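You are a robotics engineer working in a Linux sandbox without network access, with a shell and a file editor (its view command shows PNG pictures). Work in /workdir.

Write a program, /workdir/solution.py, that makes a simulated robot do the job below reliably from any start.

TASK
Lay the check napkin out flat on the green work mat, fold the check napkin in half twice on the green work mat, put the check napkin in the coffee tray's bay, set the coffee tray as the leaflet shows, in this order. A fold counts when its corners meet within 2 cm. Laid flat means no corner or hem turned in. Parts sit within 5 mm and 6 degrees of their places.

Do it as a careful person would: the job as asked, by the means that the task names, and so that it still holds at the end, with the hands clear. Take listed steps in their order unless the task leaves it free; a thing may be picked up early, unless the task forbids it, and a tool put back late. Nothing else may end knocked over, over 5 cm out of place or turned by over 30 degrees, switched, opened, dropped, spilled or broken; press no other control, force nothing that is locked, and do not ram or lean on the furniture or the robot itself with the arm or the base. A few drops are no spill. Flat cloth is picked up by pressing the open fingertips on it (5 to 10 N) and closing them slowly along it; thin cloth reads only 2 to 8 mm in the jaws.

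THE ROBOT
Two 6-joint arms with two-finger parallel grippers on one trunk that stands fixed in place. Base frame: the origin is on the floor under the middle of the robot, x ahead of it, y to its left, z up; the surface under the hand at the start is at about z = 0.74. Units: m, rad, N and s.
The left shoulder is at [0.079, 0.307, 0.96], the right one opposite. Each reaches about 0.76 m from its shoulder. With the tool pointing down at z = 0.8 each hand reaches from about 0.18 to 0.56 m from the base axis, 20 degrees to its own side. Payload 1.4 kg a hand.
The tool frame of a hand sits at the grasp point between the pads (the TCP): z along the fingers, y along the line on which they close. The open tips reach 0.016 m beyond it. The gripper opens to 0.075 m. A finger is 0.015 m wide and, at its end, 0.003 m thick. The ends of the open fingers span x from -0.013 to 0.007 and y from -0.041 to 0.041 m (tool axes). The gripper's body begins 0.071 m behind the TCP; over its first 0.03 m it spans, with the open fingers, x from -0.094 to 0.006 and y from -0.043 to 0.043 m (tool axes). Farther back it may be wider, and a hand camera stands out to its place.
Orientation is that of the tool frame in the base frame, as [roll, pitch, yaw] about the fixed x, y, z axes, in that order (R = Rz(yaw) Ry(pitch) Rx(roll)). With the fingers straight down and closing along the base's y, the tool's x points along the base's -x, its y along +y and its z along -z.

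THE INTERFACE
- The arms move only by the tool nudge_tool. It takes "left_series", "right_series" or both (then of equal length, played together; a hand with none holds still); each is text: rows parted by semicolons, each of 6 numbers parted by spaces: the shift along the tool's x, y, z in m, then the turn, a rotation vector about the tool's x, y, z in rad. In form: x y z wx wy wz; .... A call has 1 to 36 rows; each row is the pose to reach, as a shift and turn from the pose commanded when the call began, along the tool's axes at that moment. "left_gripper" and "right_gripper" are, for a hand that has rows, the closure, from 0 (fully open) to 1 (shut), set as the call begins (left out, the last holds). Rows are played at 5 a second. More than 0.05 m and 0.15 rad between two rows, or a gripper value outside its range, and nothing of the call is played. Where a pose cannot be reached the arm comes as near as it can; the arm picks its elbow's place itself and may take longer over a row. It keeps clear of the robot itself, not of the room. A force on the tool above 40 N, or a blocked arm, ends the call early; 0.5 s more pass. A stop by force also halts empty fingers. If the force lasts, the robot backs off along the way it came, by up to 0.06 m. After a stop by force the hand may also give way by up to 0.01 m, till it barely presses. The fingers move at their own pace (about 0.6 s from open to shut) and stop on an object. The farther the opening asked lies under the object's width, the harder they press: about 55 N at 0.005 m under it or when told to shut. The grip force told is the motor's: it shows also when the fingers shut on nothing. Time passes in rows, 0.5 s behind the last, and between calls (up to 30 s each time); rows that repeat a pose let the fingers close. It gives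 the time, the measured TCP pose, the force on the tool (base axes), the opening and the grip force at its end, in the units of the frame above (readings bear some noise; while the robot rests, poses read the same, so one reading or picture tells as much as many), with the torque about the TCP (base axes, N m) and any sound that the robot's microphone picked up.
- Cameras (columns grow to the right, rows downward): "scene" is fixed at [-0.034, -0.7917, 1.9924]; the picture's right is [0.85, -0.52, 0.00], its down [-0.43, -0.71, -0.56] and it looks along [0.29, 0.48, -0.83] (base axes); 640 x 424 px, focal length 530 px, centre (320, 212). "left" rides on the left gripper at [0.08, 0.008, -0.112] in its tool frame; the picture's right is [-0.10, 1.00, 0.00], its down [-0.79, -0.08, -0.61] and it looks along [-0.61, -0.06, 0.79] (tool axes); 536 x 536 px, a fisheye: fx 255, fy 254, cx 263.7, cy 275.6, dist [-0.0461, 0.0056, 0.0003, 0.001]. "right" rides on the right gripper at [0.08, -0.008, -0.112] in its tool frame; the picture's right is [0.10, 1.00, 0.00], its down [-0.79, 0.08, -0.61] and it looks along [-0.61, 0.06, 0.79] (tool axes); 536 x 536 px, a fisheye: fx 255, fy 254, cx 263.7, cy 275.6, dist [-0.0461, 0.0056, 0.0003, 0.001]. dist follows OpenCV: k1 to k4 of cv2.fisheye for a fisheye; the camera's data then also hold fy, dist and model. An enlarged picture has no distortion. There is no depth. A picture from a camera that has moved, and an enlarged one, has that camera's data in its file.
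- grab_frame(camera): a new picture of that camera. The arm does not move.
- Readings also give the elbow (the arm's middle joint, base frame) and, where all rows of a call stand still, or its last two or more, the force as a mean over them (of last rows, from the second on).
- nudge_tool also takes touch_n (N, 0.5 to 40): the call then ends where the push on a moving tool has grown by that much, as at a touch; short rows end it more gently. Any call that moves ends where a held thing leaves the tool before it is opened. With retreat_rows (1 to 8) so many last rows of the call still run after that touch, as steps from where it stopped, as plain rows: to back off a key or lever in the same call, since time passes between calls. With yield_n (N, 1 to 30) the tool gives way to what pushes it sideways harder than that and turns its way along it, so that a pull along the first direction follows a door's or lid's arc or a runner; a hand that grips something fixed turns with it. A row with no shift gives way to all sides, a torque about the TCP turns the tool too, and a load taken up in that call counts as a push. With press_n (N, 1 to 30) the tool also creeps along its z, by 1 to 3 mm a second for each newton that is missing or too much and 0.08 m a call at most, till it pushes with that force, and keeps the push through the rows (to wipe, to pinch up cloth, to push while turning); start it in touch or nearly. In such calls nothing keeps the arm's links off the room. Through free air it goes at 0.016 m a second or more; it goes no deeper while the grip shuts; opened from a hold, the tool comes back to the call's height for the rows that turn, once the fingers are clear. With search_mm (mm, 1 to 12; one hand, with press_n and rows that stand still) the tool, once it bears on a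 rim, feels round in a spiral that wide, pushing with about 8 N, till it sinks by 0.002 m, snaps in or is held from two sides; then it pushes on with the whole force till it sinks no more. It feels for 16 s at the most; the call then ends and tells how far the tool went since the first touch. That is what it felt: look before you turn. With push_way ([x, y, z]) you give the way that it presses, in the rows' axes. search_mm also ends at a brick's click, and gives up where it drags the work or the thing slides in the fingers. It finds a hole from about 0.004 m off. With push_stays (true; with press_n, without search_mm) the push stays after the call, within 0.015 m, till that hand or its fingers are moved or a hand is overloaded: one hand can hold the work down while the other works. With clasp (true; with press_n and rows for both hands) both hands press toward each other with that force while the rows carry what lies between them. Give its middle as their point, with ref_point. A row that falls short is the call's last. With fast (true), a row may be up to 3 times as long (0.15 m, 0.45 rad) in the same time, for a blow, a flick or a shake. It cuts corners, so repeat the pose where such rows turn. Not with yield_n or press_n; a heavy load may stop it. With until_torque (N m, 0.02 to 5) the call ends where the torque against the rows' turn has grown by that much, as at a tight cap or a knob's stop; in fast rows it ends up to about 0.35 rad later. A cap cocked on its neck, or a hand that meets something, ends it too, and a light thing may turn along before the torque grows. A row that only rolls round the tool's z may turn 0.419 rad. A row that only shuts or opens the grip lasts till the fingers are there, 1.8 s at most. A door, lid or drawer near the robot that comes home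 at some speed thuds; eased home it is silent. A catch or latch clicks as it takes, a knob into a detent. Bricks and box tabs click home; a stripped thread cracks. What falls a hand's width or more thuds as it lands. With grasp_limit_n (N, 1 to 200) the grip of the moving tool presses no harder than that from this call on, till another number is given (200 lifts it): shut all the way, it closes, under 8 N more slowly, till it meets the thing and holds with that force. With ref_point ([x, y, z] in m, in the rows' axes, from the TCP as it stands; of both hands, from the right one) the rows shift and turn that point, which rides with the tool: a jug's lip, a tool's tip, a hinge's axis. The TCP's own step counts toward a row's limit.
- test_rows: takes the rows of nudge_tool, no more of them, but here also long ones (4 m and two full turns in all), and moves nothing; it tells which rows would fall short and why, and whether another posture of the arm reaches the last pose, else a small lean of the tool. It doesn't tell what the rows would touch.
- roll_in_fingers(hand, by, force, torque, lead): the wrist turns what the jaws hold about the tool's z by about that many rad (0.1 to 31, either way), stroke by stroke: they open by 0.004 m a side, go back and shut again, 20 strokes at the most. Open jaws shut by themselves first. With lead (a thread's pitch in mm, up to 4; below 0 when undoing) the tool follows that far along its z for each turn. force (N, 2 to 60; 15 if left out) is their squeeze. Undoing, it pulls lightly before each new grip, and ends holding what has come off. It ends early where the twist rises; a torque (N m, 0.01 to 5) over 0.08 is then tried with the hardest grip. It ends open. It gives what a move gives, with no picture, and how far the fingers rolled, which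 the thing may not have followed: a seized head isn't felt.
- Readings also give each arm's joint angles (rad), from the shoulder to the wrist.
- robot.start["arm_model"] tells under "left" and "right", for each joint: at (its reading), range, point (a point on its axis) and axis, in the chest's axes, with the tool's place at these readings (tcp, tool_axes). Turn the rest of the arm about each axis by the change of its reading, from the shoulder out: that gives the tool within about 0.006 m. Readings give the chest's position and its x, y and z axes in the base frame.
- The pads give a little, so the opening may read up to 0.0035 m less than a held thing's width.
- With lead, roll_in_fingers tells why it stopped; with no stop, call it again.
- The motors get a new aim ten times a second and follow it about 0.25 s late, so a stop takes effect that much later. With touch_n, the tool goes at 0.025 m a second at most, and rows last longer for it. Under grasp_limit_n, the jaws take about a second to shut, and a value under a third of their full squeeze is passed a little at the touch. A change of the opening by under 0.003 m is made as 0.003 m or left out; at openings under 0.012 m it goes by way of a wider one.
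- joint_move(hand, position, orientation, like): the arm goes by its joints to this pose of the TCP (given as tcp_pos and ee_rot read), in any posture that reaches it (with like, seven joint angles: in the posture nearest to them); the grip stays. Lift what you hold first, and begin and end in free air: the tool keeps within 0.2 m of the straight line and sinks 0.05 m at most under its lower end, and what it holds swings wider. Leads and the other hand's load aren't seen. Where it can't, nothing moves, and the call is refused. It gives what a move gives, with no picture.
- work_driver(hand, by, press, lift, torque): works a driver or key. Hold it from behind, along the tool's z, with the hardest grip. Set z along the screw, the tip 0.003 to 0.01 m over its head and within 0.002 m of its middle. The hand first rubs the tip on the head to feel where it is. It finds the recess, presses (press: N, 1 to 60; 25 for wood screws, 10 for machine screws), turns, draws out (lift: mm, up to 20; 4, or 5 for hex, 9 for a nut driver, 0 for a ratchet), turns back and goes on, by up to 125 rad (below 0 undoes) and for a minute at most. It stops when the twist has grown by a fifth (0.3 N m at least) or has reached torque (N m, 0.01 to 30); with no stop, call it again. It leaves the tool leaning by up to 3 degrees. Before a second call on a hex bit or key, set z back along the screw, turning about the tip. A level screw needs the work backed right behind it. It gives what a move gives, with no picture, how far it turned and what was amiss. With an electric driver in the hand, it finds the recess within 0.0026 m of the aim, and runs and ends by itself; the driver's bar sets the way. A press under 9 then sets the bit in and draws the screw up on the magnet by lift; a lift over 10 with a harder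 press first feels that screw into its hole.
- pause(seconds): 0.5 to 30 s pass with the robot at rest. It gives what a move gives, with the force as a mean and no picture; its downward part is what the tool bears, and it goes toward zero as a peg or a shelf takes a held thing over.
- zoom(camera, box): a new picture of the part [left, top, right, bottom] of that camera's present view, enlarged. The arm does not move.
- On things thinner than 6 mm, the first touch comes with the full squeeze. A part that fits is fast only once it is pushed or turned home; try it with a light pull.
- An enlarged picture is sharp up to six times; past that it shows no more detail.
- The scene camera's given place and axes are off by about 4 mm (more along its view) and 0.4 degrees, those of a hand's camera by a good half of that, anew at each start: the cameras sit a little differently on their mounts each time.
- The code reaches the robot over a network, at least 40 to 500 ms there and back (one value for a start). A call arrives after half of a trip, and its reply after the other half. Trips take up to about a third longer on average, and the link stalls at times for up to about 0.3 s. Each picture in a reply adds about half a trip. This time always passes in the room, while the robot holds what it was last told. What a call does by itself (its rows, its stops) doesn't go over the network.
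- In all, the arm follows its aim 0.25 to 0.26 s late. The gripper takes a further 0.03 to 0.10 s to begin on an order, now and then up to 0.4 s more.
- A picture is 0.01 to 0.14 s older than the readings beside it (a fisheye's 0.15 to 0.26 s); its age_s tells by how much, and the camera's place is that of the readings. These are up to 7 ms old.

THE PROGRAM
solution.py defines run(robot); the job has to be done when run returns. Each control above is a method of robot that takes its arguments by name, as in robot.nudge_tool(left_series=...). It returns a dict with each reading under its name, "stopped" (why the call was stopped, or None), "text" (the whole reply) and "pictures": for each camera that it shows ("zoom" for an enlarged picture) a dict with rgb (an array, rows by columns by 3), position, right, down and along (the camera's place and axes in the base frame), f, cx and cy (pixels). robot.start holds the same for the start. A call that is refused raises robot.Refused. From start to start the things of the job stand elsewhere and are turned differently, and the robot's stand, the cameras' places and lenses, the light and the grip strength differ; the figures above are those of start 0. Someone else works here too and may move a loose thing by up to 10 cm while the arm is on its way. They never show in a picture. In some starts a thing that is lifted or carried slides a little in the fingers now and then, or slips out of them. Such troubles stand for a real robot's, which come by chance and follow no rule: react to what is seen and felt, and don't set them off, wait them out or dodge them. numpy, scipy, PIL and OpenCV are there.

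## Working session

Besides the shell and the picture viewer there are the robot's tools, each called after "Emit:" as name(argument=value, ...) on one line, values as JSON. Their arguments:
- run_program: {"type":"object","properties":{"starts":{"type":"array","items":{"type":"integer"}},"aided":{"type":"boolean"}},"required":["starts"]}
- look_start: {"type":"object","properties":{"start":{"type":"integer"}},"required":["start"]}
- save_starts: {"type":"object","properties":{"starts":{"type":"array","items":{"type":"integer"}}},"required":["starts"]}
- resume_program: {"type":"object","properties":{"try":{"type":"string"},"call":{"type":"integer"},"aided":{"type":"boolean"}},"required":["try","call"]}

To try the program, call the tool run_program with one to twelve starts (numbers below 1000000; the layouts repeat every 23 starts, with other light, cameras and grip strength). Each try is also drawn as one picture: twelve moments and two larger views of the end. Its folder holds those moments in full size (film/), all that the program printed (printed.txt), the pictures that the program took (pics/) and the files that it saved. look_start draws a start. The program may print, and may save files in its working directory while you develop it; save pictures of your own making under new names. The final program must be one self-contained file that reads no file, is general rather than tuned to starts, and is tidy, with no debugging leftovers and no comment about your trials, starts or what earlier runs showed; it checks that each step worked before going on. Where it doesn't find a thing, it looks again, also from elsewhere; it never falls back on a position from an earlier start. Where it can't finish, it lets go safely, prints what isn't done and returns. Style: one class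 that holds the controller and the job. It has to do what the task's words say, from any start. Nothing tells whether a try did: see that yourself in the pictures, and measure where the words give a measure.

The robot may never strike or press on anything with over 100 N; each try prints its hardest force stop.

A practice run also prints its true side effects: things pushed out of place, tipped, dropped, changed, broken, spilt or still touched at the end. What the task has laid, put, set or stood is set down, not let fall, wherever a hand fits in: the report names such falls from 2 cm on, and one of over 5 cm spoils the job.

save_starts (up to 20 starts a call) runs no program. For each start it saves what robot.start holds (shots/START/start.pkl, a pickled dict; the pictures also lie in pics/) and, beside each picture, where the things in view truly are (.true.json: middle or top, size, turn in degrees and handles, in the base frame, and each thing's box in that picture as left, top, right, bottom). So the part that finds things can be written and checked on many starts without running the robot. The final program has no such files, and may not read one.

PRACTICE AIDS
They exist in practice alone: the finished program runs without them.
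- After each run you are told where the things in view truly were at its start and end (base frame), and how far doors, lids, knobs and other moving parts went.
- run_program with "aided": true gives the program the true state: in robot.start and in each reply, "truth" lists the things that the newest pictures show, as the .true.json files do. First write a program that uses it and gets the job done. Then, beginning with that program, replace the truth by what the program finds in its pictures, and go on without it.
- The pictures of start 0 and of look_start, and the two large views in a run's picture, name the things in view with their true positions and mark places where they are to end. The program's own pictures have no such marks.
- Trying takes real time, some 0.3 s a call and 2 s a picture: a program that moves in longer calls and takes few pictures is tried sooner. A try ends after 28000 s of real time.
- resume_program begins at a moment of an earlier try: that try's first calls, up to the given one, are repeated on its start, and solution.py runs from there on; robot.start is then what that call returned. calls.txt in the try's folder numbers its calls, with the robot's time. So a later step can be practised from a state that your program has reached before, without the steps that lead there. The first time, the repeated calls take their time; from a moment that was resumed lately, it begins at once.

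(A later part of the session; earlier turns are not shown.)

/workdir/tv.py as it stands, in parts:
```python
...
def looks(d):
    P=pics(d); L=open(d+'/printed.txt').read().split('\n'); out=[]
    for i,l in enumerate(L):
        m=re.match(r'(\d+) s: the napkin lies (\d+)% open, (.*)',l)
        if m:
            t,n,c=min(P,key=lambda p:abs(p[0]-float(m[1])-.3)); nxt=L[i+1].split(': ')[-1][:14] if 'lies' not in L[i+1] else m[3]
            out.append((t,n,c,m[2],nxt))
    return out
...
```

```bash
cd /workdir; cat src/k_motion.py; cat src/z_run.py; cat rel.sh; cat e_rel.py | head -60
```

```text
class Trouble(Exception):
    """A step did not work."""


class CoffeeJob:
    """Controls the two arms and does the job."""

    def __init__(self, robot):
        self.robot = robot
        self.reply = robot.start
        self.arms = {hand: self.make_arm(hand) for hand in HANDS}
        self.mounts = {hand: self.mount(hand, robot.start["pictures"][hand]) for hand in HANDS}
        self.goal = {}
        self.sightings = []     # of the cork insert; the calibration rests on them
        self.finger_offsets = {}
        self.trays = []         # each pose in which the coffee tray was seen, the present one last
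        self.tray_moved = True
        self.stations = {}      # the poses that it is slid to
        self.mat_edge = None
        self.crockery = None
        self.work = None        # the middle of the napkin's near hem, when it lies flat
        self.fold_at = None     # and of its first fold
        self.napkin_at = None
        self.tried = []         # where taking hold of the napkin was of no use
        self.held_twice = []    # where a tip lies that has been held twice running
        self.last_step = None   # toward laying it flat
        self.widest = 0         # the largest share of it that has lain open
        self.in_vain = 0        # how often it was laid by a hem since
        self.folds = None       # none till it has lain flat
        self.slack = 0          # by how much a fold may be less neat than at first
        self.closed_corner = 0  # the heading of the corner in which its folds meet
        self.stowed = False     # whether it has been drawn toward the bay
        self.put_away = False   # and has been seen to lie neatly in it
        self.done = 0           # how many of the leaflet's steps
        for hand in HANDS:
            self.take_reading_as_goal(hand)

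    # ------------------------------------------------------------ moving

    def make_arm(self, hand):
        model, chest = self.reply["arm_model"][hand], np.array(self.reply["chest position"])
        limits = np.array(model["range"])[JOINTS]
        arm = {"at": np.array(model["at"])[JOINTS], "axis": unit(np.array(model["axis"])[JOINTS]),
               "point": np.array(model["point"])[JOINTS] + chest, "tcp": model["tcp"] + chest,
               "axes": Rotation.from_matrix(np.transpose(model["tool_axes"])).as_matrix(),
               "low": limits[:, 0] + [0.1, 0.1, 0.45, 0.1, 0.1, 0.06],
               "high": limits[:, 1] - [0.1, 0.1, 0.1, 0.07, 0.1, 0.06], "error": np.zeros(12)}
        return {**arm, "home": inverse(arm, [0.35, 0.3 * SIDE[hand], 0.9], pointing(0))[0]}

    def shoulder(self, hand):
        return self.arms[hand]["point"][0, :2]

    def reading(self, hand):
        """Joint angles, TCP and tool axes as the motors tell them."""
        return (np.array(self.reply[f"{hand}_joint angles"])[JOINTS],
                np.array(self.reply[f"{hand}_tcp_pos"]),
                Rotation.from_euler("xyz", self.reply[f"{hand}_ee_rot"]).as_matrix())

    def corrected(self, hand, reading, error):
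        joints, tcp, axes = reading
        model_tcp, model_axes = forward(self.arms[hand], joints[None])[:2]
        tip, true_axes, _ = true_pose(self.arms[hand], joints[None], error)
        return tip[0] + tcp - model_tcp[0], true_axes[0] @ model_axes[0].T @ axes

    def pose(self, hand):
        return self.corrected(hand, self.reading(hand), self.arms[hand]["error"])

    def width(self, hand):
        return self.reply[f"{hand}_grip_width"]

    def take_reading_as_goal(self, hand):
        joints, tcp, axes = self.reading(hand)
        self.arms[hand].update(joints=joints, sent=joints, aim=(tcp, axes), lag=np.zeros(6), pressing=False)
        self.goal[hand] = self.pose(hand)

    def move(self, paths, pace=0.045, hold=0, opening=None, push=None, **options):
        """Lead hands through poses, in step with each other. Paths maps a hand to one pose or to
        a list; opening maps a hand to its jaws' width; push to a force with which it presses
        on arriving, or all the way if it presses already."""
        paths = {h: path if isinstance(path, list) else [path] for h, path in paths.items()}
        rows = {hand: [self.goal[hand]] for hand in paths}
        for targets in zip(*paths.values()):
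            legs = [(rows[hand][-1], target) for hand, target in zip(paths, targets)]
            turns = [rotation_vector(start[1].T @ end[1]) for start, end in legs]
            count = int(np.ceil(max(1, *(length(end[0] - start[0]) / pace for start, end in legs),
                                    *(length(turn) / 0.13 for turn in turns))))
            for hand, (start, end), turn in zip(paths, legs, turns):
                rows[hand] += [(start[0] + share * (end[0] - start[0]), start[1] @ rotation(share * turn))
                               for share in np.arange(1, count + 1) / count]
        plans = {hand: leaning_inverse(self.arms[hand], *map(np.array, zip(*rows[hand][1:])))
                 for hand in paths}
        if not all(reached.all() for _, reached in plans.values()):
            raise Trouble("a pose is out of reach")
        series = {}
        for hand, (joints, _) in plans.items():
            arm, series[hand] = self.arms[hand], []
            for row in joints:
                arm["lag"] = np.clip(arm["lag"] + row - arm["joints"], -FRICTION_LAG, FRICTION_LAG)
                arm["joints"] = row
                series[hand].append(row + arm["lag"])
            if push and hand in push:
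                bends = true_pose(arm, joints, arm["error"])[2][..., :3] @ push[hand] / STIFFNESS
                if arm["pressing"]:
                    series[hand] = list(series[hand] + bends)
                else:
                    series[hand] += [series[hand][-1] + share * bends[-1] for share in (0.5, 1.0)]
            arm["pressing"] = bool(push) and hand in push
            self.goal[hand] = rows[hand][-1]
        count = max(map(len, series.values())) + hold
        self.play({hand: joints + joints[-1:] * (count - len(joints))
                   for hand, joints in series.items()}, opening, **options)

    def play(self, series, opening=None, slips=False, **options):
        """Send rows of joint angles as tool poses, within the limits of a row and of a call."""
        knots = {h: np.array([self.arms[h]["sent"], *rows]) for h, rows in series.items()}
        needs = []
        for hand, joints in knots.items():
            tcp, axes = forward(self.arms[hand], joints)[:2]
            needs += [length(np.diff(tcp, axis=0)) / 0.047,
                      length(rotation_vector(axes[:-1].transpose(0, 2, 1) @ axes[1:])) / 0.142]
        counts = np.maximum(np.ceil(np.max(needs, 0)), 1).astype(int)
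        fine = {hand: np.vstack([np.linspace(a, b, n + 1)[1:] for a, b, n in zip(q, q[1:], counts)])
                for hand, q in knots.items()}
        for hand, width in (opening or {}).items():
            options[f"{hand}_gripper"] = float(np.clip(1 - width / JAW, 0, 1))
        for first in range(0, counts.sum(), 36):
            for hand, joints in fine.items():
                arm, joints = self.arms[hand], joints[first:first + 36]
                tcp, axes = forward(arm, joints)[:2]
                start, frame = arm["aim"]
                rows = np.c_[(tcp - start) @ frame, rotation_vector(frame.T @ axes)]
                options[f"{hand}_series"] = ";".join(" ".join(f"{v:.6f}" for v in row) for row in rows)
                arm.update(sent=joints[-1], aim=(tcp[-1], axes[-1]))
            self.reply = self.robot.nudge_tool(**options)
            if self.reply["stopped"] or (counts.sum() > 1 and any("out of reach" in key for key in self.reply)):
                for hand in series:
                    self.take_reading_as_goal(hand)
                if slips and "left the tool" in (self.reply["stopped"] or ""):
                    self.pr("SLIP")
                    return self.play({hand: [joints[-1]] for hand, joints in fine.items()})
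                raise Trouble(self.reply["stopped"] or "an arm fell short")

    def jaws(self, opening, rows=1, **options):
        self.play({hand: [self.arms[hand]["sent"]] * rows for hand in opening}, opening, **options)

    def settle(self, hands, within=0.002, tries=3):
        """Work against the joints' friction till the fingertips stand over their goals."""
        for _ in range(tries):
            series = {}
            for hand in hands:
                arm, (tip, axes) = self.arms[hand], self.pose(hand)
                want, want_axes, jacobian = (x[0] for x in true_pose(arm, arm["joints"][None], arm["error"]))
                if length((want - tip) * [1, 1, 0.4]) > within:
                    miss = np.linalg.solve(jacobian.T, np.r_[want - tip, rotation_vector(want_axes @ axes.T)])
                    trail = (arm["sent"] - arm["joints"] + miss) * np.sign(miss)
                    lag = np.sign(miss) * np.clip(trail, 0.7 * FRICTION_LAG, 3 * FRICTION_LAG)
                    arm["lag"] = np.where(np.abs(miss) > 0.002, lag, arm["sent"] - arm["joints"])
                    series[hand] = [arm["joints"] + arm["lag"]]
            if not series:
                return
            self.play(series)

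    def raised(self, hand, z=CLEAR):
        tip, axes = self.goal[hand]
        return at_height(tip, max(tip[2], z)), axes

    def travel(self, targets, height=CLEAR, **options):
        """Go up, across and down to poses."""
        self.move({hand: [self.raised(hand, height), (at_height(tip, max(tip[2], height)), axes), (tip, axes)]
                   for hand, (tip, axes) in targets.items()}, **options)

    def parked(self, hand):
        return at_height(self.shoulder(hand) + 0.24 * way(35 * SIDE[hand]), 0.97), pointing(20 * SIDE[hand], 10)

    def stance(self, hand, place, headings, heights=(TABLE, CLEAR), lean_cost=0.7, most_lean=45):
        """The cheapest (heading, lean) in which the hand reaches a place at these heights, or None.
        Headings holds (heading, cost) pairs."""
        bearing = heading_of(place[:2] - self.shoulder(hand))
        options = sorted((cost + lean_cost * lean + 0.1 * abs(wrap(heading - bearing)), wrap(heading), lean)
                         for heading, cost in headings if abs(wrap(heading - bearing)) < 108
                         for lean in range(0, most_lean + 1, 5))
        if not options:
            return None
        axes = np.array([pointing(heading, lean) for _, heading, lean in options])
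        good = (place[0] + axes[:, 0] @ BULK[:, :3].T - BULK[:, 3]).min(1) > TRUNK
        axes = axes @ rotation([0, 0.09, 0])        # pressing bends the wrist
        for z in heights:
            good &= inverse(self.arms[hand], np.tile(at_height(place, z), (len(axes), 1)), axes)[1]
        return options[good.argmax()][1:] if good.any() else None

    def room(self, poses, spare=0.0):
        """How far the arms in these poses stay from the crockery and, less a spare, from each other."""
        balls = []
        for hand, (tip, axes) in poses.items():
            joints = leaning_inverse(self.arms[hand], tip[None], axes[None])[0]
            tip, axes, _ = true_pose(self.arms[hand], joints, self.arms[hand]["error"])
            elbow, wrist = forward(self.arms[hand], joints)[2][0, 2:4]
            balls.append(np.r_[np.c_[tip + BULK[:, :3] @ axes[0].T, BULK[:, 3]],
                               np.c_[np.linspace(elbow, wrist, 6), np.full(6, 0.045)]])
        every = np.vstack(balls)
        beyond = np.c_[np.abs(unplaced(self.crockery, every)) - CROCKERY_HALF + 0.02, every[:, 2] - TABLE - 0.082]
        gaps = [length(np.maximum(beyond, 0)) - every[:, 3]]
        gaps += [length(a[:, None, :3] - b[:, :3]) - a[:, None, 3] - b[:, 3] - spare for a, b in permutations(balls, 2)]
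        return min(gap.min() for gap in gaps)

    def tell(self, text):
        print(f"{self.reply['clock']:.0f} s: {text}")

    def attempt(self, action, *arguments, **options):
        """Whether an action goes through."""
        try:
            action(*arguments, **options)
        except Exception as trouble:
            self.tell(f"a step failed: {trouble}")
            self.failed(trouble)
            return False
        return True

    def persist(self, action, *arguments, tries=3, **options):
        """Repeat an action till it goes through; after each failure, open the jaws and withdraw."""
        for _ in range(tries - 1):
            if self.attempt(action, *arguments, **options):
                return
            self.let_loose()
            self.withdraw()
        action(*arguments, **options)

    def let_loose(self):
        """Open the jaws a little, so that they hold nothing and push nothing aside."""
        self.attempt(self.jaws, {hand: self.width(hand) + 0.01 for hand in HANDS})

    def restate_aim(self, hand):
        """A call that ended early has left the motors' aim unknown, so give it outright."""
        arm = self.arms[hand]
        tcp, axes = arm["aim"]
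        self.reply = self.robot.joint_move(hand=hand, position=list(tcp), like=list(np.insert(arm["sent"], 2, 0)),
                                           orientation=list(Rotation.from_matrix(axes).as_euler("xyz")))

    def withdraw(self):
        """Take the hands to their parking poses."""
        for hand in HANDS + HANDS[:1]:
            self.attempt(self.travel, {hand: self.parked(hand)})
        for hand in HANDS:
            self.attempt(self.restate_aim, hand)

    # ------------------------------------------------------------ looking

    def look(self, camera):
        """A new view, taken at rest; a hand camera's place is corrected by the calibration."""
        for _ in range(4):
            self.reply = self.robot.pause(seconds=0.5)
            picture = self.robot.grab_frame(camera=camera)["pictures"][camera]
            view = {**picture, "camera": camera,
                    "axes": np.array([picture[axis] for axis in ("right", "down", "along")])}
            if camera == "scene":
                return view
            view.update(reading=self.reading(camera), opening=self.width(camera), mount=self.mount(camera, picture))
            if length(view["mount"][0] - self.mounts[camera][0]) < 0.001:
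                break
        return self.calibrated(view)

    def mount(self, hand, picture):
        """Where a hand's camera sits, from the fingertips and in the tool's axes."""
        _, tcp, axes = self.reading(hand)
        return ((picture["position"] - tcp) @ axes - [0, 0, TIP],
                np.array([picture[axis] for axis in ("right", "down", "along")]) @ axes)

    def calibrated(self, view):
        hand = view["camera"]
        if hand == "scene":
            return view
        error = self.arms[hand]["error"]
        tip, axes = self.corrected(hand, view["reading"], error)
        return {**view, "hand": (tip, axes), "position": tip + axes @ (view["mount"][0] + error[9:]),
                "axes": view["mount"][1] @ axes.T}

    def viewpoint(self, hand, place, z=1.03, back=0.10, turn=0.0):
        """A pose from which the hand's camera sees a place clear of the fingers."""
        offset = place[:2] - self.shoulder(hand)
        reach = np.clip(length(offset) - back, 0.2, 0.42)
        lean = 20 + 60 * max(0, length(offset) - back - reach)
        return (at_height(self.shoulder(hand) + reach * unit(offset), z),
                pointing(heading_of(offset) + turn, min(lean, 45)))

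    @property
    def tray(self):
        return self.trays[-1]

    def cork_middle(self):
        return placed(self.tray, [np.mean(CORK_SPAN[:2]), 0])

    def rough_trays(self, view, guess, known):
        """Poses from which to fit the coffee tray: where it is thought to be, then where its cork
        is found. Each comes with the view to use and the share of the outline that must fit."""
        if guess is None:
            area = (0.65, -0.2), (0.2, 0.35), np.arange(-48, 49, 4)
        else:
            area = placed(guess, [np.mean(CORK_SPAN[:2]), 0]), (0.13, 0.13), guess[2] + np.arange(-32, 33, 4)
            if known:
                yield guess, view, 0.7
        trials = [view] if known else [shifted(view, np.r_[np.radians(tilt) * view["axes"][0], 0, 0, 0],
                                               view["hand"][0]) for tilt in (-8, -4, 0, 4, 8)]
        (score, tray), trial = max(((search_cork(t, *area), t) for t in trials), key=lambda found: found[0][0])
        if score > 0.25:
            yield tray, trial, 0.35 if score > 0.65 else 0.55

    def sight_tray(self, view, guess=None):
        """Find the cork insert in a view and add that to the calibration. Tells whether it was found."""
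        camera = view["camera"]
        known = camera == "scene" or any(seen["camera"] == camera for seen in self.sightings)
        for tray, trial, needed in self.rough_trays(view, self.tray if guess is None and self.trays else guess, known):
            if camera == "scene":
                pivot, frame = at_height(tray, CORK_TOP), np.eye(3)
                leeway, noise = [0.002, 0.002, 0.1, 0.03, 0.03, 0.001], [1, 1, 0.008, 0.01, 0.01, 1]
            else:
                frame = trial["axes"].T @ view["mount"][1]
                pivot = trial["position"] - frame @ view["mount"][0]
                leeway, noise = [0.03 if known else 0.1] * 2 + [0.1, 0.03, 0.03, 0.015], [0.006] * 3 + [0.0012] * 3
            change, covariance, share, miss = fit_cork(trial, tray, pivot, np.array(leeway), self.set_parts(tray))
            if share > needed and miss < 0.42:
                break
        else:
            return False
        if not self.trays or (known and (length(tray[:2] - self.tray[:2]) > 0.035
                                         or abs(tray[2] - self.tray[2]) > 8)):
            self.tray_moved = True
        if self.tray_moved:
            self.trays.append(tray)
            self.tray_moved = False
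        back = about_z(tray[2]).T
        spreads, directions = np.linalg.eigh(4 * covariance + np.diag(np.square(noise)))
        self.sightings.append({
            "camera": camera, "reading": view.get("reading", (pivot, frame)), "tray": len(self.trays) - 1,
            "place": back @ (pivot + change[3:] - at_height(tray, 0.0)),
            "axes": back @ rotation(change[:3]) @ frame,
            "weight": (directions / np.sqrt(np.abs(spreads))).T})
        self.calibrate()
        return True

    def calibrate(self):
        """Fit both arms' errors and the coffee tray's poses to the sightings."""
        def misses(state):
            errors, out = dict(zip(HANDS, state[:24].reshape(2, 12))), []
            for arm, error in zip(self.arms.values(), errors.values()):
                at_home = np.diff(forward(arm, arm["home"] + [0 * error[:6], error[:6]])[0], axis=0)[0]
                out.append((error + np.r_[np.zeros(6), at_home, 0, 0, 0]) / ARM_SPREAD)
            out += [[(errors[hand][10] + offset) / 0.0004] for hand, offset in self.finger_offsets.items()]
            for seen in self.sightings:
                tray, camera = state[24:].reshape(-1, 3)[seen["tray"]], seen["camera"]
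                place, axes = seen["reading"][-2:]
                if camera != "scene":
                    place, axes = self.corrected(camera, seen["reading"], errors[camera])
                    place = place + axes @ errors[camera][9:]
                turn = about_z(tray[2])
                out.append(seen["weight"] @ np.r_[rotation_vector(turn @ seen["axes"] @ axes.T),
                                                  turn @ seen["place"] + at_height(tray, 0.0) - place])
            return np.concatenate(out)

        start = np.concatenate([self.arms[hand]["error"] for hand in HANDS] + self.trays)
        scale = np.r_[ARM_SPREAD, ARM_SPREAD, [0.01, 0.01, 2] * len(self.trays)]
        state = least_squares(misses, start, loss="soft_l1", f_scale=2, x_scale=scale, max_nfev=6).x
        self.trays = list(state[24:].reshape(-1, 3))
        for hand, error in zip(HANDS, state[:24].reshape(2, 12)):
            self.arms[hand]["error"] = error

    def find_fingers(self, hand, wide):
        """Narrow the jaws in front of a view just taken, to see how the camera sits on the hand."""
        self.jaws({hand: 0.036}, rows=2)
        offset = finger_offset(wide, self.look(hand))
        self.pr("FINGER", hand, offset)
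        if offset is not None:
            self.finger_offsets[hand] = offset

    def survey(self):
        """Find the coffee tray, the mat and the crockery tray, and calibrate both hands."""
        self.travel({hand: self.parked(hand) for hand in HANDS}, opening=dict.fromkeys(HANDS, JAW))
        views = [self.look("scene")]
        self.sight_tray(views[0])
        for hand, other in (("right", "left"), ("left", "right")):
            for attempt, (z, back, turn) in enumerate(((1.03, 0.14, 15), (0.98, 0.06, -15), (1.06, 0.18, 0),
                                                       (0.98, 0.02, 0), (1.06, 0.24, -25))):
                place = self.cork_middle() if self.trays else np.array([0.65, -0.4 + 0.1 * attempt])
                self.travel({hand: self.viewpoint(hand, place, z, back, turn), other: self.parked(other)},
                            opening=dict.fromkeys(HANDS, JAW), hold=1)
                views.append(self.look(hand))
                if hand not in self.finger_offsets:
                    self.find_fingers(hand, views[-1])
                self.sight_tray(views[-1])
                if sum(seen["camera"] == hand for seen in self.sightings) == 2:
                    break
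            else:
                raise Trouble(f"the {hand} hand's camera doesn't find the coffee tray")
        for place in ((0.42, 0.25), (0.42, 0.45), (0.5, 0.1)):
            self.travel({"left": self.viewpoint("left", np.array(place))}, opening={"left": JAW}, hold=1)
            views.append(self.look("left"))
            self.mat_edge, self.crockery, score = survey_mat([self.calibrated(view) for view in views], self.tray)
            self.pr('MAT',self.mat_edge,self.crockery,score)
            if score > 0.5:
                return
        raise Trouble("the crockery tray isn't found")

    # ------------------------------------------------------------ sliding the coffee tray

    def find_tray(self, hand, guess=None):
        for z, back, turn in ((0.96, 0.12, 0), (1.04, 0.16, 20), (1.04, 0.08, -20)):
            cork = placed(self.tray if guess is None else guess, [np.mean(CORK_SPAN[:2]), 0])
            self.travel({hand: self.viewpoint(hand, cork, z, back, turn)}, hold=1)
            if self.sight_tray(self.look(hand), guess) or self.sight_tray(self.look("scene"), guess):
                return
        raise Trouble("the coffee tray isn't found")

    def rim_grip(self, poses):
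        """A place on the bay's rim and the tool's axes, both in the tray's frame, by which the
        right hand can lead the tray through these poses."""
        grips = [((x, side * RIM[1]), 0) for x in (-0.06, -0.11, -0.16) for side in (-1, 1)]
        headings = [pose[2] for pose in poses]
        quarter_turn = min(np.ptp(headings), max(headings)) > 45
        grips.insert(0 if quarter_turn else len(grips), ((-RIM[0], 0.0), -90))
        for lean in (0, 10, 20, 30):
            for place, turn in grips:
                tips = [at_height(placed(pose, place), z) for pose in poses for z in (TABLE + 0.008, CLEAR)]
                axes = [pointing(pose[2] + turn, lean) for pose in poses for _ in range(2)]
                if min(tip[0] for tip in tips) > 0.2 and inverse(self.arms["right"], tips, axes)[1].all():
                    return np.array(place), pointing(turn, lean)
        raise Trouble("the coffee tray's rim is out of reach")

    def route_to(self, target):
        """Poses of the coffee tray on a way that keeps it clear of what stands farther back. It
        makes a quarter turn on the right, about the end of its bay."""
        if min(abs(target[2] - self.tray[2]), max(target[2], self.tray[2])) > 45:
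            stops = [[max(target, self.tray, key=lambda pose: pose[2])[0], -0.31, 90]]
        else:
            nearer = min(self.tray[0], target[0])
            stops = [[nearer, *self.tray[1:]], [nearer, *target[1:]]]
        ends = [np.r_[placed(np.array(pose), [-RIM[0], 0]), pose[2]] for pose in (self.tray, *stops, target)]
        steps = np.vstack([np.linspace(a, b, 7)[1:] for a, b in zip(ends, ends[1:])
                           if length((b - a) * [1, 1, 0.002]) > 0.005])
        return [np.r_[placed(end, [RIM[0], 0]), end[2]] for end in steps]

    def slide_tray(self, station, within=0.02):
        """Slide the coffee tray over the table by its rim to one of its stations."""
        hand, target = "right", self.stations[station]
        for _ in range(5):
            if length(self.tray[:2] - target[:2]) < within and abs(self.tray[2] - target[2]) < 8:
                return
            route = self.route_to(target)
            place, axes = self.rim_grip([self.tray] + route)

            def on_rim(pose, z=TABLE + 0.0095):
                return at_height(placed(pose, place), z), about_z(pose[2]) @ axes

            self.travel({hand: on_rim(self.tray, TABLE + 0.07), "left": self.parked("left")},
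                        opening={hand: 0.028}, hold=1)
            planned = self.tray
            if not self.sight_tray(self.look(hand)):
                self.find_tray(hand)
                self.travel({hand: on_rim(self.tray, TABLE + 0.07)})
            if length(self.tray[:2] - planned[:2]) > 0.02:
                continue
            self.move({hand: [on_rim(self.tray, TABLE + 0.04), on_rim(self.tray)]}, pace=0.02)
            self.settle([hand], within=0.003, tries=2)
            self.jaws({hand: 0}, grasp_limit_n=200)
            if 0.003 < self.width(hand) < 0.012:
                self.move({hand: [on_rim(pose) for pose in route]}, pace=0.025)
                guess = target
            else:
                guess = self.tray
            self.jaws({hand: 0.022})
            self.tray_moved = True
            self.find_tray(hand, guess)
        raise Trouble("the coffee tray doesn't go where it should")

    # ------------------------------------------------------------ the job

    def return_tray(self):
        if self.tray[2] > 50:
            self.persist(self.slide_tray, "square", within=0.03)
        self.persist(self.slide_tray, "home")

    def do_job(self):
        """Go through the steps. After one that fails, only tidy up."""
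        steps = [("find the trays", lambda: self.persist(self.survey)),
                 ("clear the mat", lambda: self.persist(self.clear_the_mat)),
                 ("fold the napkin and put it in the bay", self.do_napkin),
                 ("set the coffee tray", self.set_the_tray)]
        while steps and self.attempt(steps[0][1]):
            del steps[0]
        undone = [name for name, _ in steps]
        if undone:
            self.let_loose()
            self.withdraw()
        if self.stations and not self.attempt(self.return_tray):
            undone.append("slide the coffee tray back")
            self.let_loose()
        self.withdraw()
        print("Not done: " + "; ".join(undone) if undone else "The job is done.")


def run(robot):
    CoffeeJob(robot).do_job()
#!/bin/bash
(cat e_rel.py; echo "STEPS=$1") > solution.py; date
import numpy as np, cv2
from scipy.spatial.transform import Rotation as Ro
H=('left','right')
def run(robot):
    r=robot.start; n=[0]
    R={h:Ro.from_euler('xyz',r[h+'_ee_rot']).as_matrix() for h in H}
    sc=robot.grab_frame(camera='scene')['pictures']['scene']
    p=np.array(r['right_tcp_pos'])+[0.06,0.04,0]; l=(p-sc['position'])@np.array([sc[a] for a in('right','down','along')]).T; u,v=l[:2]/l[2]*sc['f']+[sc['cx'],sc['cy']]
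    def snap(tag):
        a=robot.grab_frame(camera='right')['pictures']['right']['rgb'][60:400,98:438]
        b=cv2.resize(robot.zoom(camera='scene',box=[int(u-50),int(v-50),int(u+50),int(v+50)])['pictures']['zoom']['rgb'],(340,340),interpolation=cv2.INTER_AREA)
        n[0]+=1; cv2.imwrite('snap%02d_%s.png'%(n[0],tag),np.vstack([a,b])[...,::-1])
    def go(rows,w=None,tag=None):
        # rows: (up, along the fingers backward, outward)
        k={h+'_series':';'.join('%.5f %.5f %.5f 0 0 0'%tuple(R[h].T@[0,(1 if h=='left' else -1)*o,up]-[0,0,back]) for up,back,o in rows) for h in H}
        if w is not None: k.update({h+'_gripper':1-w/.075 for h in H})
        q=robot.nudge_tool(**k); print(tag,q['stopped'],[(q[h+'_tcp_pos'],q[h+'_grip_width'],q[h+'_contact_force']) for h in H])
        if tag: snap(tag)
    print([(r[h+'_tcp_pos'],r[h+'_grip_width'],r[h+'_contact_force']) for h in H])
    for s in STEPS:
        go(*s) if not isinstance(s,str) else snap(s)
```

```bash
cd /workdir; sed -n 260,328p src/l_cloth.py; grep -n "def folds_in" -A48 src/d_napkin.py; sed -n 1,79p src/a_head.py
```

```text
        """Lift the napkin by a hem, lay it down with the same face up and stroke out the pinches."""
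        left, right = (grips[hand][0] for hand in HANDS)
        self.hover(grips, PINCH)
        self.pinch(napkin, {"left": grips["left"]})
        tip, axes = self.goal["left"]
        self.move({"left": (at_height(tip[:2] + 0.015 * unit(right - left), TABLE + 0.04), axes)}, pace=0.015)
        self.pinch(napkin, {"right": grips["right"]})
        span = self.hang(grips)
        start, end = self.work - [0.05, 0], self.work + [0.31, 0]
        down = {}
        for hand in HANDS:
            place = end + SIDE[hand] * span / 2 * way(90)
            stance = self.stance(hand, place, [(0, 0), (-10 * SIDE[hand], 10)], (TABLE, TABLE + 0.05))
            down[hand] = place, *(stance or (0, 45))
        self.lay(grips, start, end, 0.32, span, max(lean for _, _, lean in down.values()) - 10,
                 swing=(0.02, 0.026))
        self.press_on_cloth(down)
        self.work_jaws(down, 0, PINCH + 0.002, {hand: SIDE[hand] * way(90) for hand in HANDS})
        self.snap("ironed")
        self.move({hand: self.raised(hand) for hand in HANDS})

    def spread_by_sides(self, napkin):
        """Lift the napkin by both sides and lay it down double, the top half the longer. Both
        halves hang free and are drawn out, which undoes what is turned in at their hems."""
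        line, grips = 90 + weave_heading(napkin), {}
        near, far = np.percentile((napkin["outline"] - napkin["middle"]) @ way(line - 90), [15, 85])
        crease = napkin["middle"] + (far - NAPKIN / 2 - 0.038) * way(line - 90)
        drop = np.clip(1.5 * NAPKIN + 0.038 - (far - near), 0.215, 0.25)
        for hand in HANDS:
            places = crease + SIDE[hand] * np.arange(0, 0.2, CELL)[:, None] * way(line)
            heading = line + 90 + 90 * SIDE[hand]
            grips[hand] = places[np.flatnonzero(np.r_[True, pinchable(napkin, places[1:], heading)])[-1]], heading, 10
        if not self.has_room(grips):
            raise Trouble("the napkin's sides are out of reach")
        self.hover(grips, PINCH)
        self.pinch(napkin, grips)
        self.lay(grips, self.work + [drop + 0.085, 0], self.work, drop, self.hang(grips, drop + 0.035), -25)
        self.let_go(0.02)

    def turn_napkin(self, napkin, angle):
        """Turn the napkin under two fingertips and slide it to the work place."""
        def fingertips(middle, radius, turned, z):
            return {hand: standing(middle + SIDE[hand] * radius * way(90 + turned), z, turned - 20 * SIDE[hand])
                    for hand in HANDS}

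        start, end = napkin["middle"], self.work + [NAPKIN / 2, 0]
        detour = np.array([min(end[0], self.mat_edge + 0.23), end[1]]) - (start + end) / 2
        angle = np.clip(1.12 * angle, -115, 115)        # the cloth falls behind
        radii = np.arange(0.09, 0.161, 0.005)
        depths = [looked_up(napkin, "depth", start + side * radii[:, None] * way(90 - angle / 2)) for side in (-1, 1)]
        radius = radii[np.minimum(*depths) > 0.025].max(initial=0.09)
        push = dict.fromkeys(HANDS, -7 * UP)
        self.travel(fingertips(start, radius, -angle / 2, 0.035), opening=dict.fromkeys(HANDS, 0))
        self.move(fingertips(start, radius, -angle / 2, 0.002), pace=0.012, push=push)
        path = [fingertips(start + share * (end - start) + np.sin(np.pi * share) * detour, radius,
                           (share - 0.5) * angle, 0.002) for share in np.linspace(0.125, 1, 8)]
        self.move({hand: [poses[hand] for poses in path] for hand in HANDS}, pace=0.018, push=push)
        self.move({hand: self.raised(hand) for hand in HANDS})

    def spread(self, napkin):
        """One step toward lying flat. A heap is drawn out by its tips and then by its best hem. What
        stays turned in after that is brought to the front or back, and hung from the sides."""
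        last, area = self.last_step, napkin["area"]
        self.napkin_at = self.work + [NAPKIN / 2, 0]
        if area > self.widest + 0.01:
            self.widest, self.in_vain = area, 0
        if last != "sides" and self.in_vain < 3 and area > 0.55:
            angle = best_turn(napkin) if area > 0.85 else turn_to_hem(napkin, again=last == "hem")
            astray = area > 0.85 and length(napkin["middle"] - self.napkin_at) > 0.07
226:def folds_in(napkin, slack, closed_corner):
227-    """How many even folds the napkin's outline shows, or None where it isn't neat. Layers that lie
228-    askew blunt the corners and make the outline too large."""
229-    corners, short, stray = quadrangle(napkin)
230-    sides = length(corners - np.roll(corners, 1, 0))
231-    if max(short.max(), stray) < 0.0105 and np.abs(sides - NAPKIN - 0.004).max() < 0.014 and napkin["area"] > 0.99:
232-        return 0
233-    excess = np.sort(sides) - (NAPKIN + 0.003) / np.array([2, 2, 1, 1])
234-    if max(short.max(), excess.max()) < 0.0135 + slack and max(stray, -excess.min()) < 0.015 + slack:
235-        return 1 if stagger_of(napkin) < 0.0055 + slack else None
236-    excess = sides - (NAPKIN + 0.003) / 2
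237-    meeting = (corners @ way(closed_corner)).argmin()
238-    apart = short[meeting] + max(excess[meeting], excess[meeting - 3], 0)
239-    if max(apart, short.max(), stray, *np.abs(excess)) < 0.0175 + slack:
240-        return 2
241-    return None
242-
243-
244-def skew_of(napkin):
245-    """How much longer the diagonal from the near right corner is than the other one."""
246-    corners = quadrangle(napkin)[0]
247-    first = (corners @ way(135)).argmax()
248-    return length(corners[first - 1] - corners[first - 3]) - length(corners[first] - corners[first - 2])
249-
250-
251-def pattern_of(napkin, mask):
252-    """The check's red and white within a mask, as values above and below zero."""
253-    red = tints(napkin["rgb"])[0]
254-    return mask * (red - blurred(mask * red, 0.016) / (blurred(mask, 0.016) + 1e-3))
255-
256-
257-def stripe_heading(napkin, about):
258-    """The heading, near a given one, in which the check's stripes follow one another."""
259-    mask = napkin["depth"] > 0.006
260-    headings = about + np.arange(-8, 8.01, 0.1)
261-    waves = np.exp(-2j * np.pi / CHECK * way(headings) @ napkin["places"][mask].T)
262-    return headings[np.abs(waves @ pattern_of(napkin, mask)[mask]).argmax()]
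263-
264-
265-def stagger_of(napkin):
266-    """How far the doubled napkin's top hem lies to the left of the one under it. Its stripes
267-    tell: they then cross the fold askew."""
268-    corners = quadrangle(napkin)[0]
269-    first = (corners @ way(135)).argmax()
270-    fold = heading_of(corners[first] - corners[first - 3])
271-    return NAPKIN * np.radians(stripe_heading(napkin, fold) - fold)
272-
273-
274-def side_middles(napkin):
"""Lay a napkin flat, fold it twice, put it in the coffee tray's bay and set the tray.

Lengths are in metres. Headings and leans given as plain numbers are in degrees. A hand's pose
is (place of the fingertips, tool axes), both in the base frame and corrected by the calibration.
"""
from itertools import permutations, product

import cv2
import numpy as np
from scipy.ndimage import binary_fill_holes, map_coordinates
from scipy.optimize import least_squares
from scipy.spatial.transform import Rotation

HANDS = ("left", "right")
SIDE = {"left": 1, "right": -1}
UP = np.array([0.0, 0.0, 1.0])
TABLE = 0.74
CLEAR = TABLE + 0.115           # fingertips at this height pass over everything on the mat
MAT_DEPTH = 0.51

# The arms.
TIP = 0.016                     # from the TCP to the fingertips
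JAW = 0.075
JOINTS = [0, 1, 3, 4, 5, 6]     # the readings also list a joint that never moves
STIFFNESS = np.array([80.0, 80.0, 80.0, 10.0, 10.0, 10.0])
FRICTION_LAG = np.array([0.004, 0.013, 0.010, 0.008, 0.005, 0.007])
# Balls (x, y, z, radius) that cover a hand, from the fingertips and in the tool's axes.
BULK = np.array([[-0.015, 0, -0.04, 0.028], [-0.065, 0, -0.085, 0.035], [-0.044, 0, -0.1, 0.055],
                 [-0.06, 0.035, -0.11, 0.035], [-0.06, -0.035, -0.11, 0.035], [-0.044, 0, -0.16, 0.045],
                 [-0.044, 0, -0.21, 0.055], [0.08, 0, -0.128, 0.028]])
TRUNK = 0.172                   # the hands keep ahead of this x
# How far off an arm may be: its joints, its fingertips at the home pose, its camera's mount.
ARM_SPREAD = np.array([0.008, 0.012, 0.016, 0.05, 0.025, 0.04] + [0.003] * 6)

# The coffee tray, in its own frame: x from its middle toward the cork insert.
TRAY_HALF = np.array([0.215, 0.125])
BAY = -0.095
BAY_HALF = np.array([0.11, 0.118])
BAY_FLOOR = TABLE + 0.006
CORK_TOP = TABLE + 0.018
RIM = np.array([0.2115, 0.1215])   # from the middle to the rim's crest
CORK_SPAN = (0.020, 0.209, 0.119)
HOLES = {"far left": (0.155, 0.075, 0.023), "far middle": (0.155, 0.0, 0.028),
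         "far right": (0.155, -0.075, 0.023), "near left": (0.065, 0.075, 0.026),
         "near middle": (0.065, 0.0, 0.022), "near right": (0.065, -0.075, 0.026)}

# The crockery. A part's profile lists (height, radius) from its foot to its top. The pads
# take it at the height of its grip, where it has its width.
CROCKERY_HALF = np.array([0.18, 0.095])
CROCKERY_FLOOR = TABLE + 0.005
PARTS = {
    "beaker": {"profile": [(0.002, 0.0242), (0.052, 0.0255)], "mouth": 0.0228, "grip": 0.038, "width": 0.05},
    "lid": {"profile": [(0.005, 0.0265), (0.01, 0.0268)], "mouth": 0, "grip": 0.023, "width": 0.015},
    "pot": {"profile": [(0.002, 0.0262), (0.05, 0.027)], "mouth": 0.0243, "grip": 0.037, "width": 0.054},
    "pourer": {"profile": [(0.002, 0.0203), (0.042, 0.021), (0.066, 0.0175)], "mouth": 0.0143,
               "grip": 0.036, "width": 0.042},
    "tumbler": {"profile": [(0.002, 0.0208), (0.075, 0.0225)], "mouth": 0, "grip": 0.045, "width": 0.044},
}
MOUTH_POINTS = 24
KNOB = 0.028                    # the lid's height with its knob
PLUG = 0.005                    # how far the lid sinks into the pot
LID_SEAT = 0.043                # and how high above the pot's foot it then lies
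TAKE_GAP = 0.02                 # how much wider than a part the jaws are as they come down on it
SET_GAP = 0.011                 # and as they leave it
GRIP_FORCE = 35
SAG = 0.012                     # how far an arm may sink under a part's weight
# The leaflet's steps.
SETTING = [("tumbler", "far right"), ("tumbler", "far left"), ("pot", "far middle"), ("lid", "far middle"),
           ("beaker", "near right"), ("beaker", "near left"), ("pourer", "near middle")]

NAPKIN = 0.328
CHECK = 0.0296                  # the period of its pattern
PINCH = 0.04                    # the jaws' opening that takes up one layer
STUB = 0.04                     # from a corner to a pinch on its hem; nearer, the corner curls
SCOOP = 0.054                   # the jaws' opening that takes all layers at an edge
PLEAT = 0.049                   # how much of the cloth they gather there
CELL = 0.002                    # of the maps in which it is measured
MOST_STEPS = 22                 # after so many, the napkin is given up
STATES = {None: "not neat", 0: "flat", 1: "folded once", 2: "folded twice"}
```

```bash
cd /workdir; ls runs 2>/dev/null | tail -5; ls -d */ | tail -30; cat ex.py | head -80; cat mk.sh; for s in 100 101 102 103 104 105 106 107 108 109 110 111; do echo "== $s"; cat $(find . -maxdepth 2 -type d -name "117_start$s")/printed.txt | grep -v "spreading step" | sed 's/the napkin lies //' | cut -c1-60 | tr '\n' '|' | cut -c1-1200; echo; done
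```

```text
117_start108
117_start109
117_start110
117_start111
118_start111
__pycache__/
pics/
runs/
shots/
src/
src_bak1/
src_bak10/
src_bak11/
src_bak12/
src_bak13/
src_bak14/
src_bak15/
src_bak16/
src_bak2/
src_bak3/
src_bak4/
src_bak5/
src_bak6/
src_bak7/
src_bak8/
src_bak9/
start0/
v/
def begin(robot):
    j=Dev(robot); j.survey(); j.clear_the_mat(); return j
def guarded(j,f):
    try: f()
    except Exception as e:
        import traceback; j.pr('END',traceback.format_exc()[-900:])
#!/bin/bash
# usage: mk.sh experiment.py
cat src/?_*.py | sed '/^def run(robot)/,$d' > solution.py; cat src/dev.py $1 >> solution.py; python3 -m py_compile solution.py
== 100
58 s: 22% open, not neat|103 s: 62% open, not neat|159 s: 100% open, flat|204 s: 51% open, folded once|286 s: 27% open, folded twice|323 s: neatly in the bay|426 s: the tumbler is in its place, far right|535 s: a step failed: the tumbler doesn't go into its place|598 s: the tumbler is in its place, far left|641 s: the pot is in its place, far middle|686 s: the lid is in its place, far middle|734 s: the beaker is in its place, near right|764 s: a step failed: stopped in row 5 (left hand): the held|811 s: the beaker is in its place, near left|856 s: the pourer is in its place, near middle|The job is done.|

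== 101
72 s: 23% open, not neat|126 s: 61% open, not neat|186 s: 102% open, flat|239 s: 51% open, folded once|325 s: 27% open, folded twice|364 s: neatly in the bay|459 s: the tumbler is in its place, far right|506 s: the tumbler is in its place, far left|557 s: the pot is in its place, far middle|602 s: the lid is in its place, far middle|657 s: the beaker is in its place, near right|713 s: the beaker is in its place, near left|761 s: the pourer is in its place, near middle|The job is done.|

== 102
62 s: 22% open, not neat|111 s: 55% open, not neat|159 s: a step failed: stopped in row 3 (left hand): the arm |178 s: 92% open, not neat|198 s: 82% open, not neat|242 s: 82% open, not neat|301 s: 103% open, not neat|324 s: 98% open, not neat|369 s: 63% open, not neat|428 s: 106% open, flat|473 s: 51% open, not neat|530 s: 103% open, not neat|554 s: 101% open, flat|598 s: 52% open, folded once|700 s: 29% open, not neat|700 s: a step failed: the napkin is out of reach|738 s: 29% open, not neat|745 s: a step failed: the napkin has moved|787 s: 29% open, not neat|787 s: a step failed: the napkin is out of reach|830 s: 28% open, not neat|830 s: a step failed: the napkin is out of reach|866 s: 29% open, not neat|866 s: a step failed: the napkin is out of reach|906 s: 28% open, not neat|906 s: a step failed: the napkin is out of reach|948 s: 29% open, not neat|948 s: a step failed: the napkin is out of reach|992 s: 28% open, not neat|992 s: a step failed: the napkin is out of reach|1029 s: 29% open, not neat|1029 s: a step failed: the napkin is out of reach|1041 s: a step failed: the napkin doesn't come out neat|Not done: fold the napkin and put it in the bay; set the cof|

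== 103
67 s: 22% open, not neat|111 s: 58% open, not neat|165 s: 102% open, flat|208 s: 52% open, folded once|290 s: 27% open, folded twice|325 s: neatly in the bay|387 s: a step failed: the tumbler has moved|434 s: the tumbler is in its place, far right|486 s: the tumbler is in its place, far left|528 s: the pot is in its place, far middle|574 s: the lid is in its place, far middle|613 s: the beaker is in its place, near right|663 s: the beaker is in its place, near left|703 s: the pourer is in its place, near middle|The job is done.|

== 104
53 s: 22% open, not neat|96 s: 56% open, not neat|146 s: 100% open, flat|181 s: 52% open, folded once|256 s: 27% open, folded twice|293 s: neatly in the bay|369 s: the tumbler is in its place, far right|407 s: the tumbler is in its place, far left|447 s: the pot is in its place, far middle|497 s: the lid is in its place, far middle|542 s: the beaker is in its place, near right|582 s: the beaker is in its place, near left|625 s: the pourer is in its place, near middle|The job is done.|

== 105
60 s: 22% open, not neat|104 s: 58% open, not neat|158 s: 101% open, flat|197 s: 52% open, folded once|288 s: 27% open, folded twice|323 s: neatly in the bay|402 s: the tumbler is in its place, far right|446 s: the tumbler is in its place, far left|486 s: the pot is in its place, far middle|550 s: the lid is in its place, far middle|589 s: the beaker is in its place, near right|630 s: the beaker is in its place, near left|673 s: the pourer is in its place, near middle|The job is done.|

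== 106
70 s: 21% open, not neat|121 s: 62% open, not neat|182 s: 103% open, flat|234 s: 52% open, folded once|323 s: 27% open, folded twice|366 s: neatly in the bay|457 s: the tumbler is in its place, far right|505 s: the tumbler is in its place, far left|560 s: the pot is in its place, far middle|609 s: the lid is in its place, far middle|660 s: the beaker is in its place, near right|711 s: the beaker is in its place, near left|760 s: the pourer is in its place, near middle|The job is done.|

== 107
64 s: 24% open, not neat|107 s: 56% open, not neat|123 s: 58% open, not neat|176 s: 73% open, not neat|193 s: 58% open, not neat|237 s: 43% open, not neat|290 s: 72% open, not neat|307 s: 72% open, not neat|359 s: 92% open, not neat|378 s: 94% open, not neat|416 s: 59% open, not neat|466 s: 101% open, flat|508 s: 51% open, not neat|559 s: 46% open, not neat|611 s: 100% open, not neat|629 s: 88% open, not neat|667 s: 62% open, not neat|717 s: 100% open, not neat|755 s: 54% open, not neat|806 s: 90% open, not neat|841 s: 67% open, not neat|891 s: 92% open, not neat|925 s: a step failed: the napkin doesn't come out neat|Not done: fold the napkin and put it in the bay; set the cof|

== 108
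90 s: 30% open, not neat|138 s: 54% open, not neat|203 s: 102% open, flat|254 s: 52% open, folded once|347 s: 27% open, folded twice|386 s: neatly in the bay|482 s: the tumbler is in its place, far right|530 s: the tumbler is in its place, far left|580 s: the pot is in its place, far middle|629 s: the lid is in its place, far middle|680 s: the beaker is in its place, near right|733 s: the beaker is in its place, near left|788 s: the pourer is in its place, near middle|The job is done.|

== 109
61 s: 25% open, not neat|105 s: 59% open, not neat|157 s: 101% open, flat|198 s: 52% open, folded once|274 s: 26% open, folded twice|308 s: neatly in the bay|390 s: the tumbler is in its place, far right|428 s: the tumbler is in its place, far left|469 s: the pot is in its place, far middle|512 s: the lid is in its place, far middle|583 s: the beaker is in its place, near right|622 s: the beaker is in its place, near left|662 s: the pourer is in its place, near middle|The job is done.|

== 110
55 s: 21% open, not neat|100 s: 61% open, not neat|150 s: 101% open, not neat|171 s: 98% open, not neat|206 s: 63% open, not neat|256 s: 103% open, flat|296 s: 52% open, folded once|313 s: a step failed: stopped in row 4 (right hand): the for|335 s: 52% open, folded once|410 s: 26% open, folded twice|444 s: neatly in the bay|521 s: the tumbler is in its place, far right|558 s: the tumbler is in its place, far left|602 s: the pot is in its place, far middle|642 s: the lid is in its place, far middle|705 s: the beaker is in its place, near right|814 s: a step failed: the beaker doesn't go into its place|857 s: the beaker is in its place, near left|898 s: the pourer is in its place, near middle|The job is done.|

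== 111
67 s: 21% open, not neat|122 s: 58% open, not neat|183 s: 102% open, flat|233 s: 51% open, not neat|293 s: 102% open, flat|343 s: 52% open, not neat|402 s: 40% open, not neat|474 s: 52% open, not neat|516 s: 42% open, not neat|564 s: 63% open, not neat|607 s: 74% open, not neat|649 s: 48% open, not neat|691 s: 38% open, not neat|737 s: 66% open, not neat|763 s: a step failed: a pinch came up empty|782 s: 66% open, not neat|800 s: 66% open, not neat|843 s: 34% open, not neat|893 s: 78% open, not neat|951 s: 98% open, not neat|974 s: 96% open, not neat|1018 s: 64% open, not neat|1079 s: 101% open, not neat|1118 s: a step failed: the napkin doesn't come out neat|Not done: fold the napkin and put it in the bay; set the cof|
```

```bash
cd /workdir; d=runs/117_start111; [ -d $d ] || d=117_start111; ls $d | head; ls -l --time-style=+%T $d/pics | awk 'NR%24==2{print $6,$7}' | head -20; sed -n 1,135p src/dev.py | cut -c1-170 | head -70; sed -n 243,260p src/l_cloth.py
```

```text
calls.txt
film
film.png
pics
printed.txt
solution.py
00:00:00 000_left.json
00:00:00 032_left.json
00:00:00 110_right.json
00:00:00 176_right.json
00:00:00 236_left.json
00:00:00 358_right.json
00:00:00 415_left.json
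00:00:00 496_left.json
00:00:00 578_right.json
00:00:00 652_left.json

import pickle, time
np.set_printoptions(precision=4,suppress=True,linewidth=170)
A=np.array
class Tap:
    def __init__(s,robot,job): s.r=robot; s.job=job; s.start=robot.start; s.Refused=getattr(robot,'Refused',Exception); s.n=0
    def __getattr__(s,name):
        def f(**k):
            r=getattr(s.r,name)(**k); s.n+=1
            if r.get('truth') is not None: s.job.truth=r['truth']
            return r
        return f
class Dev(CoffeeJob):
    def __init__(s,robot):
        s.logf=open('log.txt','w'); s.t0=time.time(); s.truth=robot.start.get('truth'); s.nv=0
        CoffeeJob.__init__(s,Tap(robot,s))
    def pr(s,*a): print(*a,file=s.logf,flush=True)
    def play(s,series,opening=None,**o):
        import sys
        f=sys._getframe(1); names=[]
        while f and len(names)<3:
            if f.f_code.co_name not in('move','travel','<lambda>'): names.append(f.f_code.co_name)
            f=f.f_back
        try: CoffeeJob.play(s,series,opening,**o)
        except Trouble as e:
            s.pr('TROUBLE',e,[(k,v) for k,v in s.reply.items() if 'out of reach' in k]); raise
        finally:
            for h in series:
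                p,R=s.pose(h)
                s.pr(' ','<'.join(names[:2]),'c%d'%s.robot.n,'t',s.reply['clock'],int(time.time()-s.t0),h[0],p.round(3),'err',((p-s.goal[h][0])*1000).round(0),'F',s.reply
    def look(s,camera):
        v=CoffeeJob.look(s,camera); s.nv+=1
        import sys
        d={k:x for k,x in v.items() if k!='rgb'}; d['truth']=s.truth; d['by']=sys._getframe(1).f_code.co_name; d['png']=cv2.imencode('.png',v['rgb'])[1]; d['widths']={h:s
        pickle.dump(d,open('view%03d.pkl'%s.nv,'wb')); s.pr('  view',s.nv,camera,d['by'])
        return v
    def sight_tray(s,view,guess=None):
        t=time.process_time(); r=CoffeeJob.sight_tray(s,view,guess)
        s.pr('SIGHT',view['camera'],s.tray.round(4) if r else None,len(s.trays),[np.r_[np.degrees(s.arms[h]['error'][:6]),1000*s.arms[h]['error'][6:]].round(1).tolist() f
    def thing(s,n):
        t=s.truth['things'] if isinstance(s.truth,dict) else s.truth
        return [x for x in t if x['name']==n][0]
    def nap(s,tag=''):
        n=[x for x in (s.truth['things'] if isinstance(s.truth,dict) else s.truth or []) if x['name']=='check napkin']
        if not n: return np.zeros((0,3))
        n=n[0]; s.pr('NAP',tag,n['own_corners'],n['lies_open'],n['top_z']); return np.array(n['own_corners'])

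    def save(s,tag):
        d={k:v for k,v in s.__dict__.items() if k not in('robot','logf','reply','t0')}; d['calls']=s.robot.n
        pickle.dump(d,open('state_%s.pkl'%tag,'wb')); s.pr('SAVED',tag,'call',s.robot.n,'clock',s.reply['clock'])
    def top(s,hand,place,tag='',z=1.04,back=0.12,turn=0):
        s.travel({hand:s.viewpoint(hand,A(place),z,back,turn)},hold=1); v=s.look(hand)
        im=from_above(v,grid(place,0.27,0.001),TABLE+0.002)[::-1,::-1,::-1].astype(np.uint8).copy()
        C=s.nap(tag)
        for i,c in enumerate(C): cv2.putText(im,str(i),(int(270-(c[1]-place[1])*1000)-4,int(270-(c[0]-place[0])*1000)+4),0,0.45,(255,0,0),1)
        cv2.imwrite('top%03d_%s.png'%(s.nv,tag),im); return C
    P={}
    def snap(s,tag):
        for h in s.P.get('snap',()):
            im=s.robot.grab_frame(camera=h)['pictures'][h]['rgb']; s.ns=getattr(s,'ns',0)+1
            cv2.imwrite('snap%03d_%s_%s.png'%(s.ns,h[0],tag),im[110:340,130:400,::-1])
    def find_napkin(s):
        n=CoffeeJob.find_napkin(s); C=s.nap('look')
        im=cv2.resize(np.ascontiguousarray(n['rgb'][::-1,::-1,::-1]).astype(np.uint8),None,fx=1.5,fy=1.5); top=n['places'][-1,-1]
        px=lambda p:tuple(int(x) for x in np.rint(((top-A(p)[:2])[::-1]/CELL+.5)*1.5-.5))
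        for i,c in enumerate(C): cv2.putText(im,str(i),px(c+A([-.005,.005,0])),0,0.45,(255,0,0),1)
        s.im=im; s.top_=top; s.imname='top%03d.png'%s.nv; cv2.imwrite(s.imname,im); s.save('v%d'%s.nv); return n
    def pinch(s,napkin,grips,*a,**k):
        px=lambda p:tuple(int(x) for x in np.rint(((s.top_-A(p)[:2])[::-1]/CELL+.5)*1.5-.5))
        for p,h,*l in grips.values():
        self.travel(self.held(grips, over, z, span), height=TABLE + 0.15, pace=0.035)
        while span < 0.34 and span - self.span() < 0.006:
            span += 0.008 if span < 0.25 else 0.012
            self.move(self.held(grips, over, z, span))
        self.pr("SPAN", span, self.span())
        self.nap("hang")
        return self.span() - 0.003

    def spread_by_tips(self, napkin, grips):
        """Lift the heap by two tips and draw it out toward the robot."""
        self.hover(grips, PINCH)
        self.pinch(napkin, grips)
        span = self.hang(grips)
        self.lay(grips, self.work + [0.34, 0], self.work + [0.026, 0], 0.24 if span > 0.3 else 0.3, span, 30)
        self.let_go()

    def spread_by_hem(self, napkin, grips):
        """Lift the napkin by a hem, lay it down with the same face up and stroke out the pinches."""
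```

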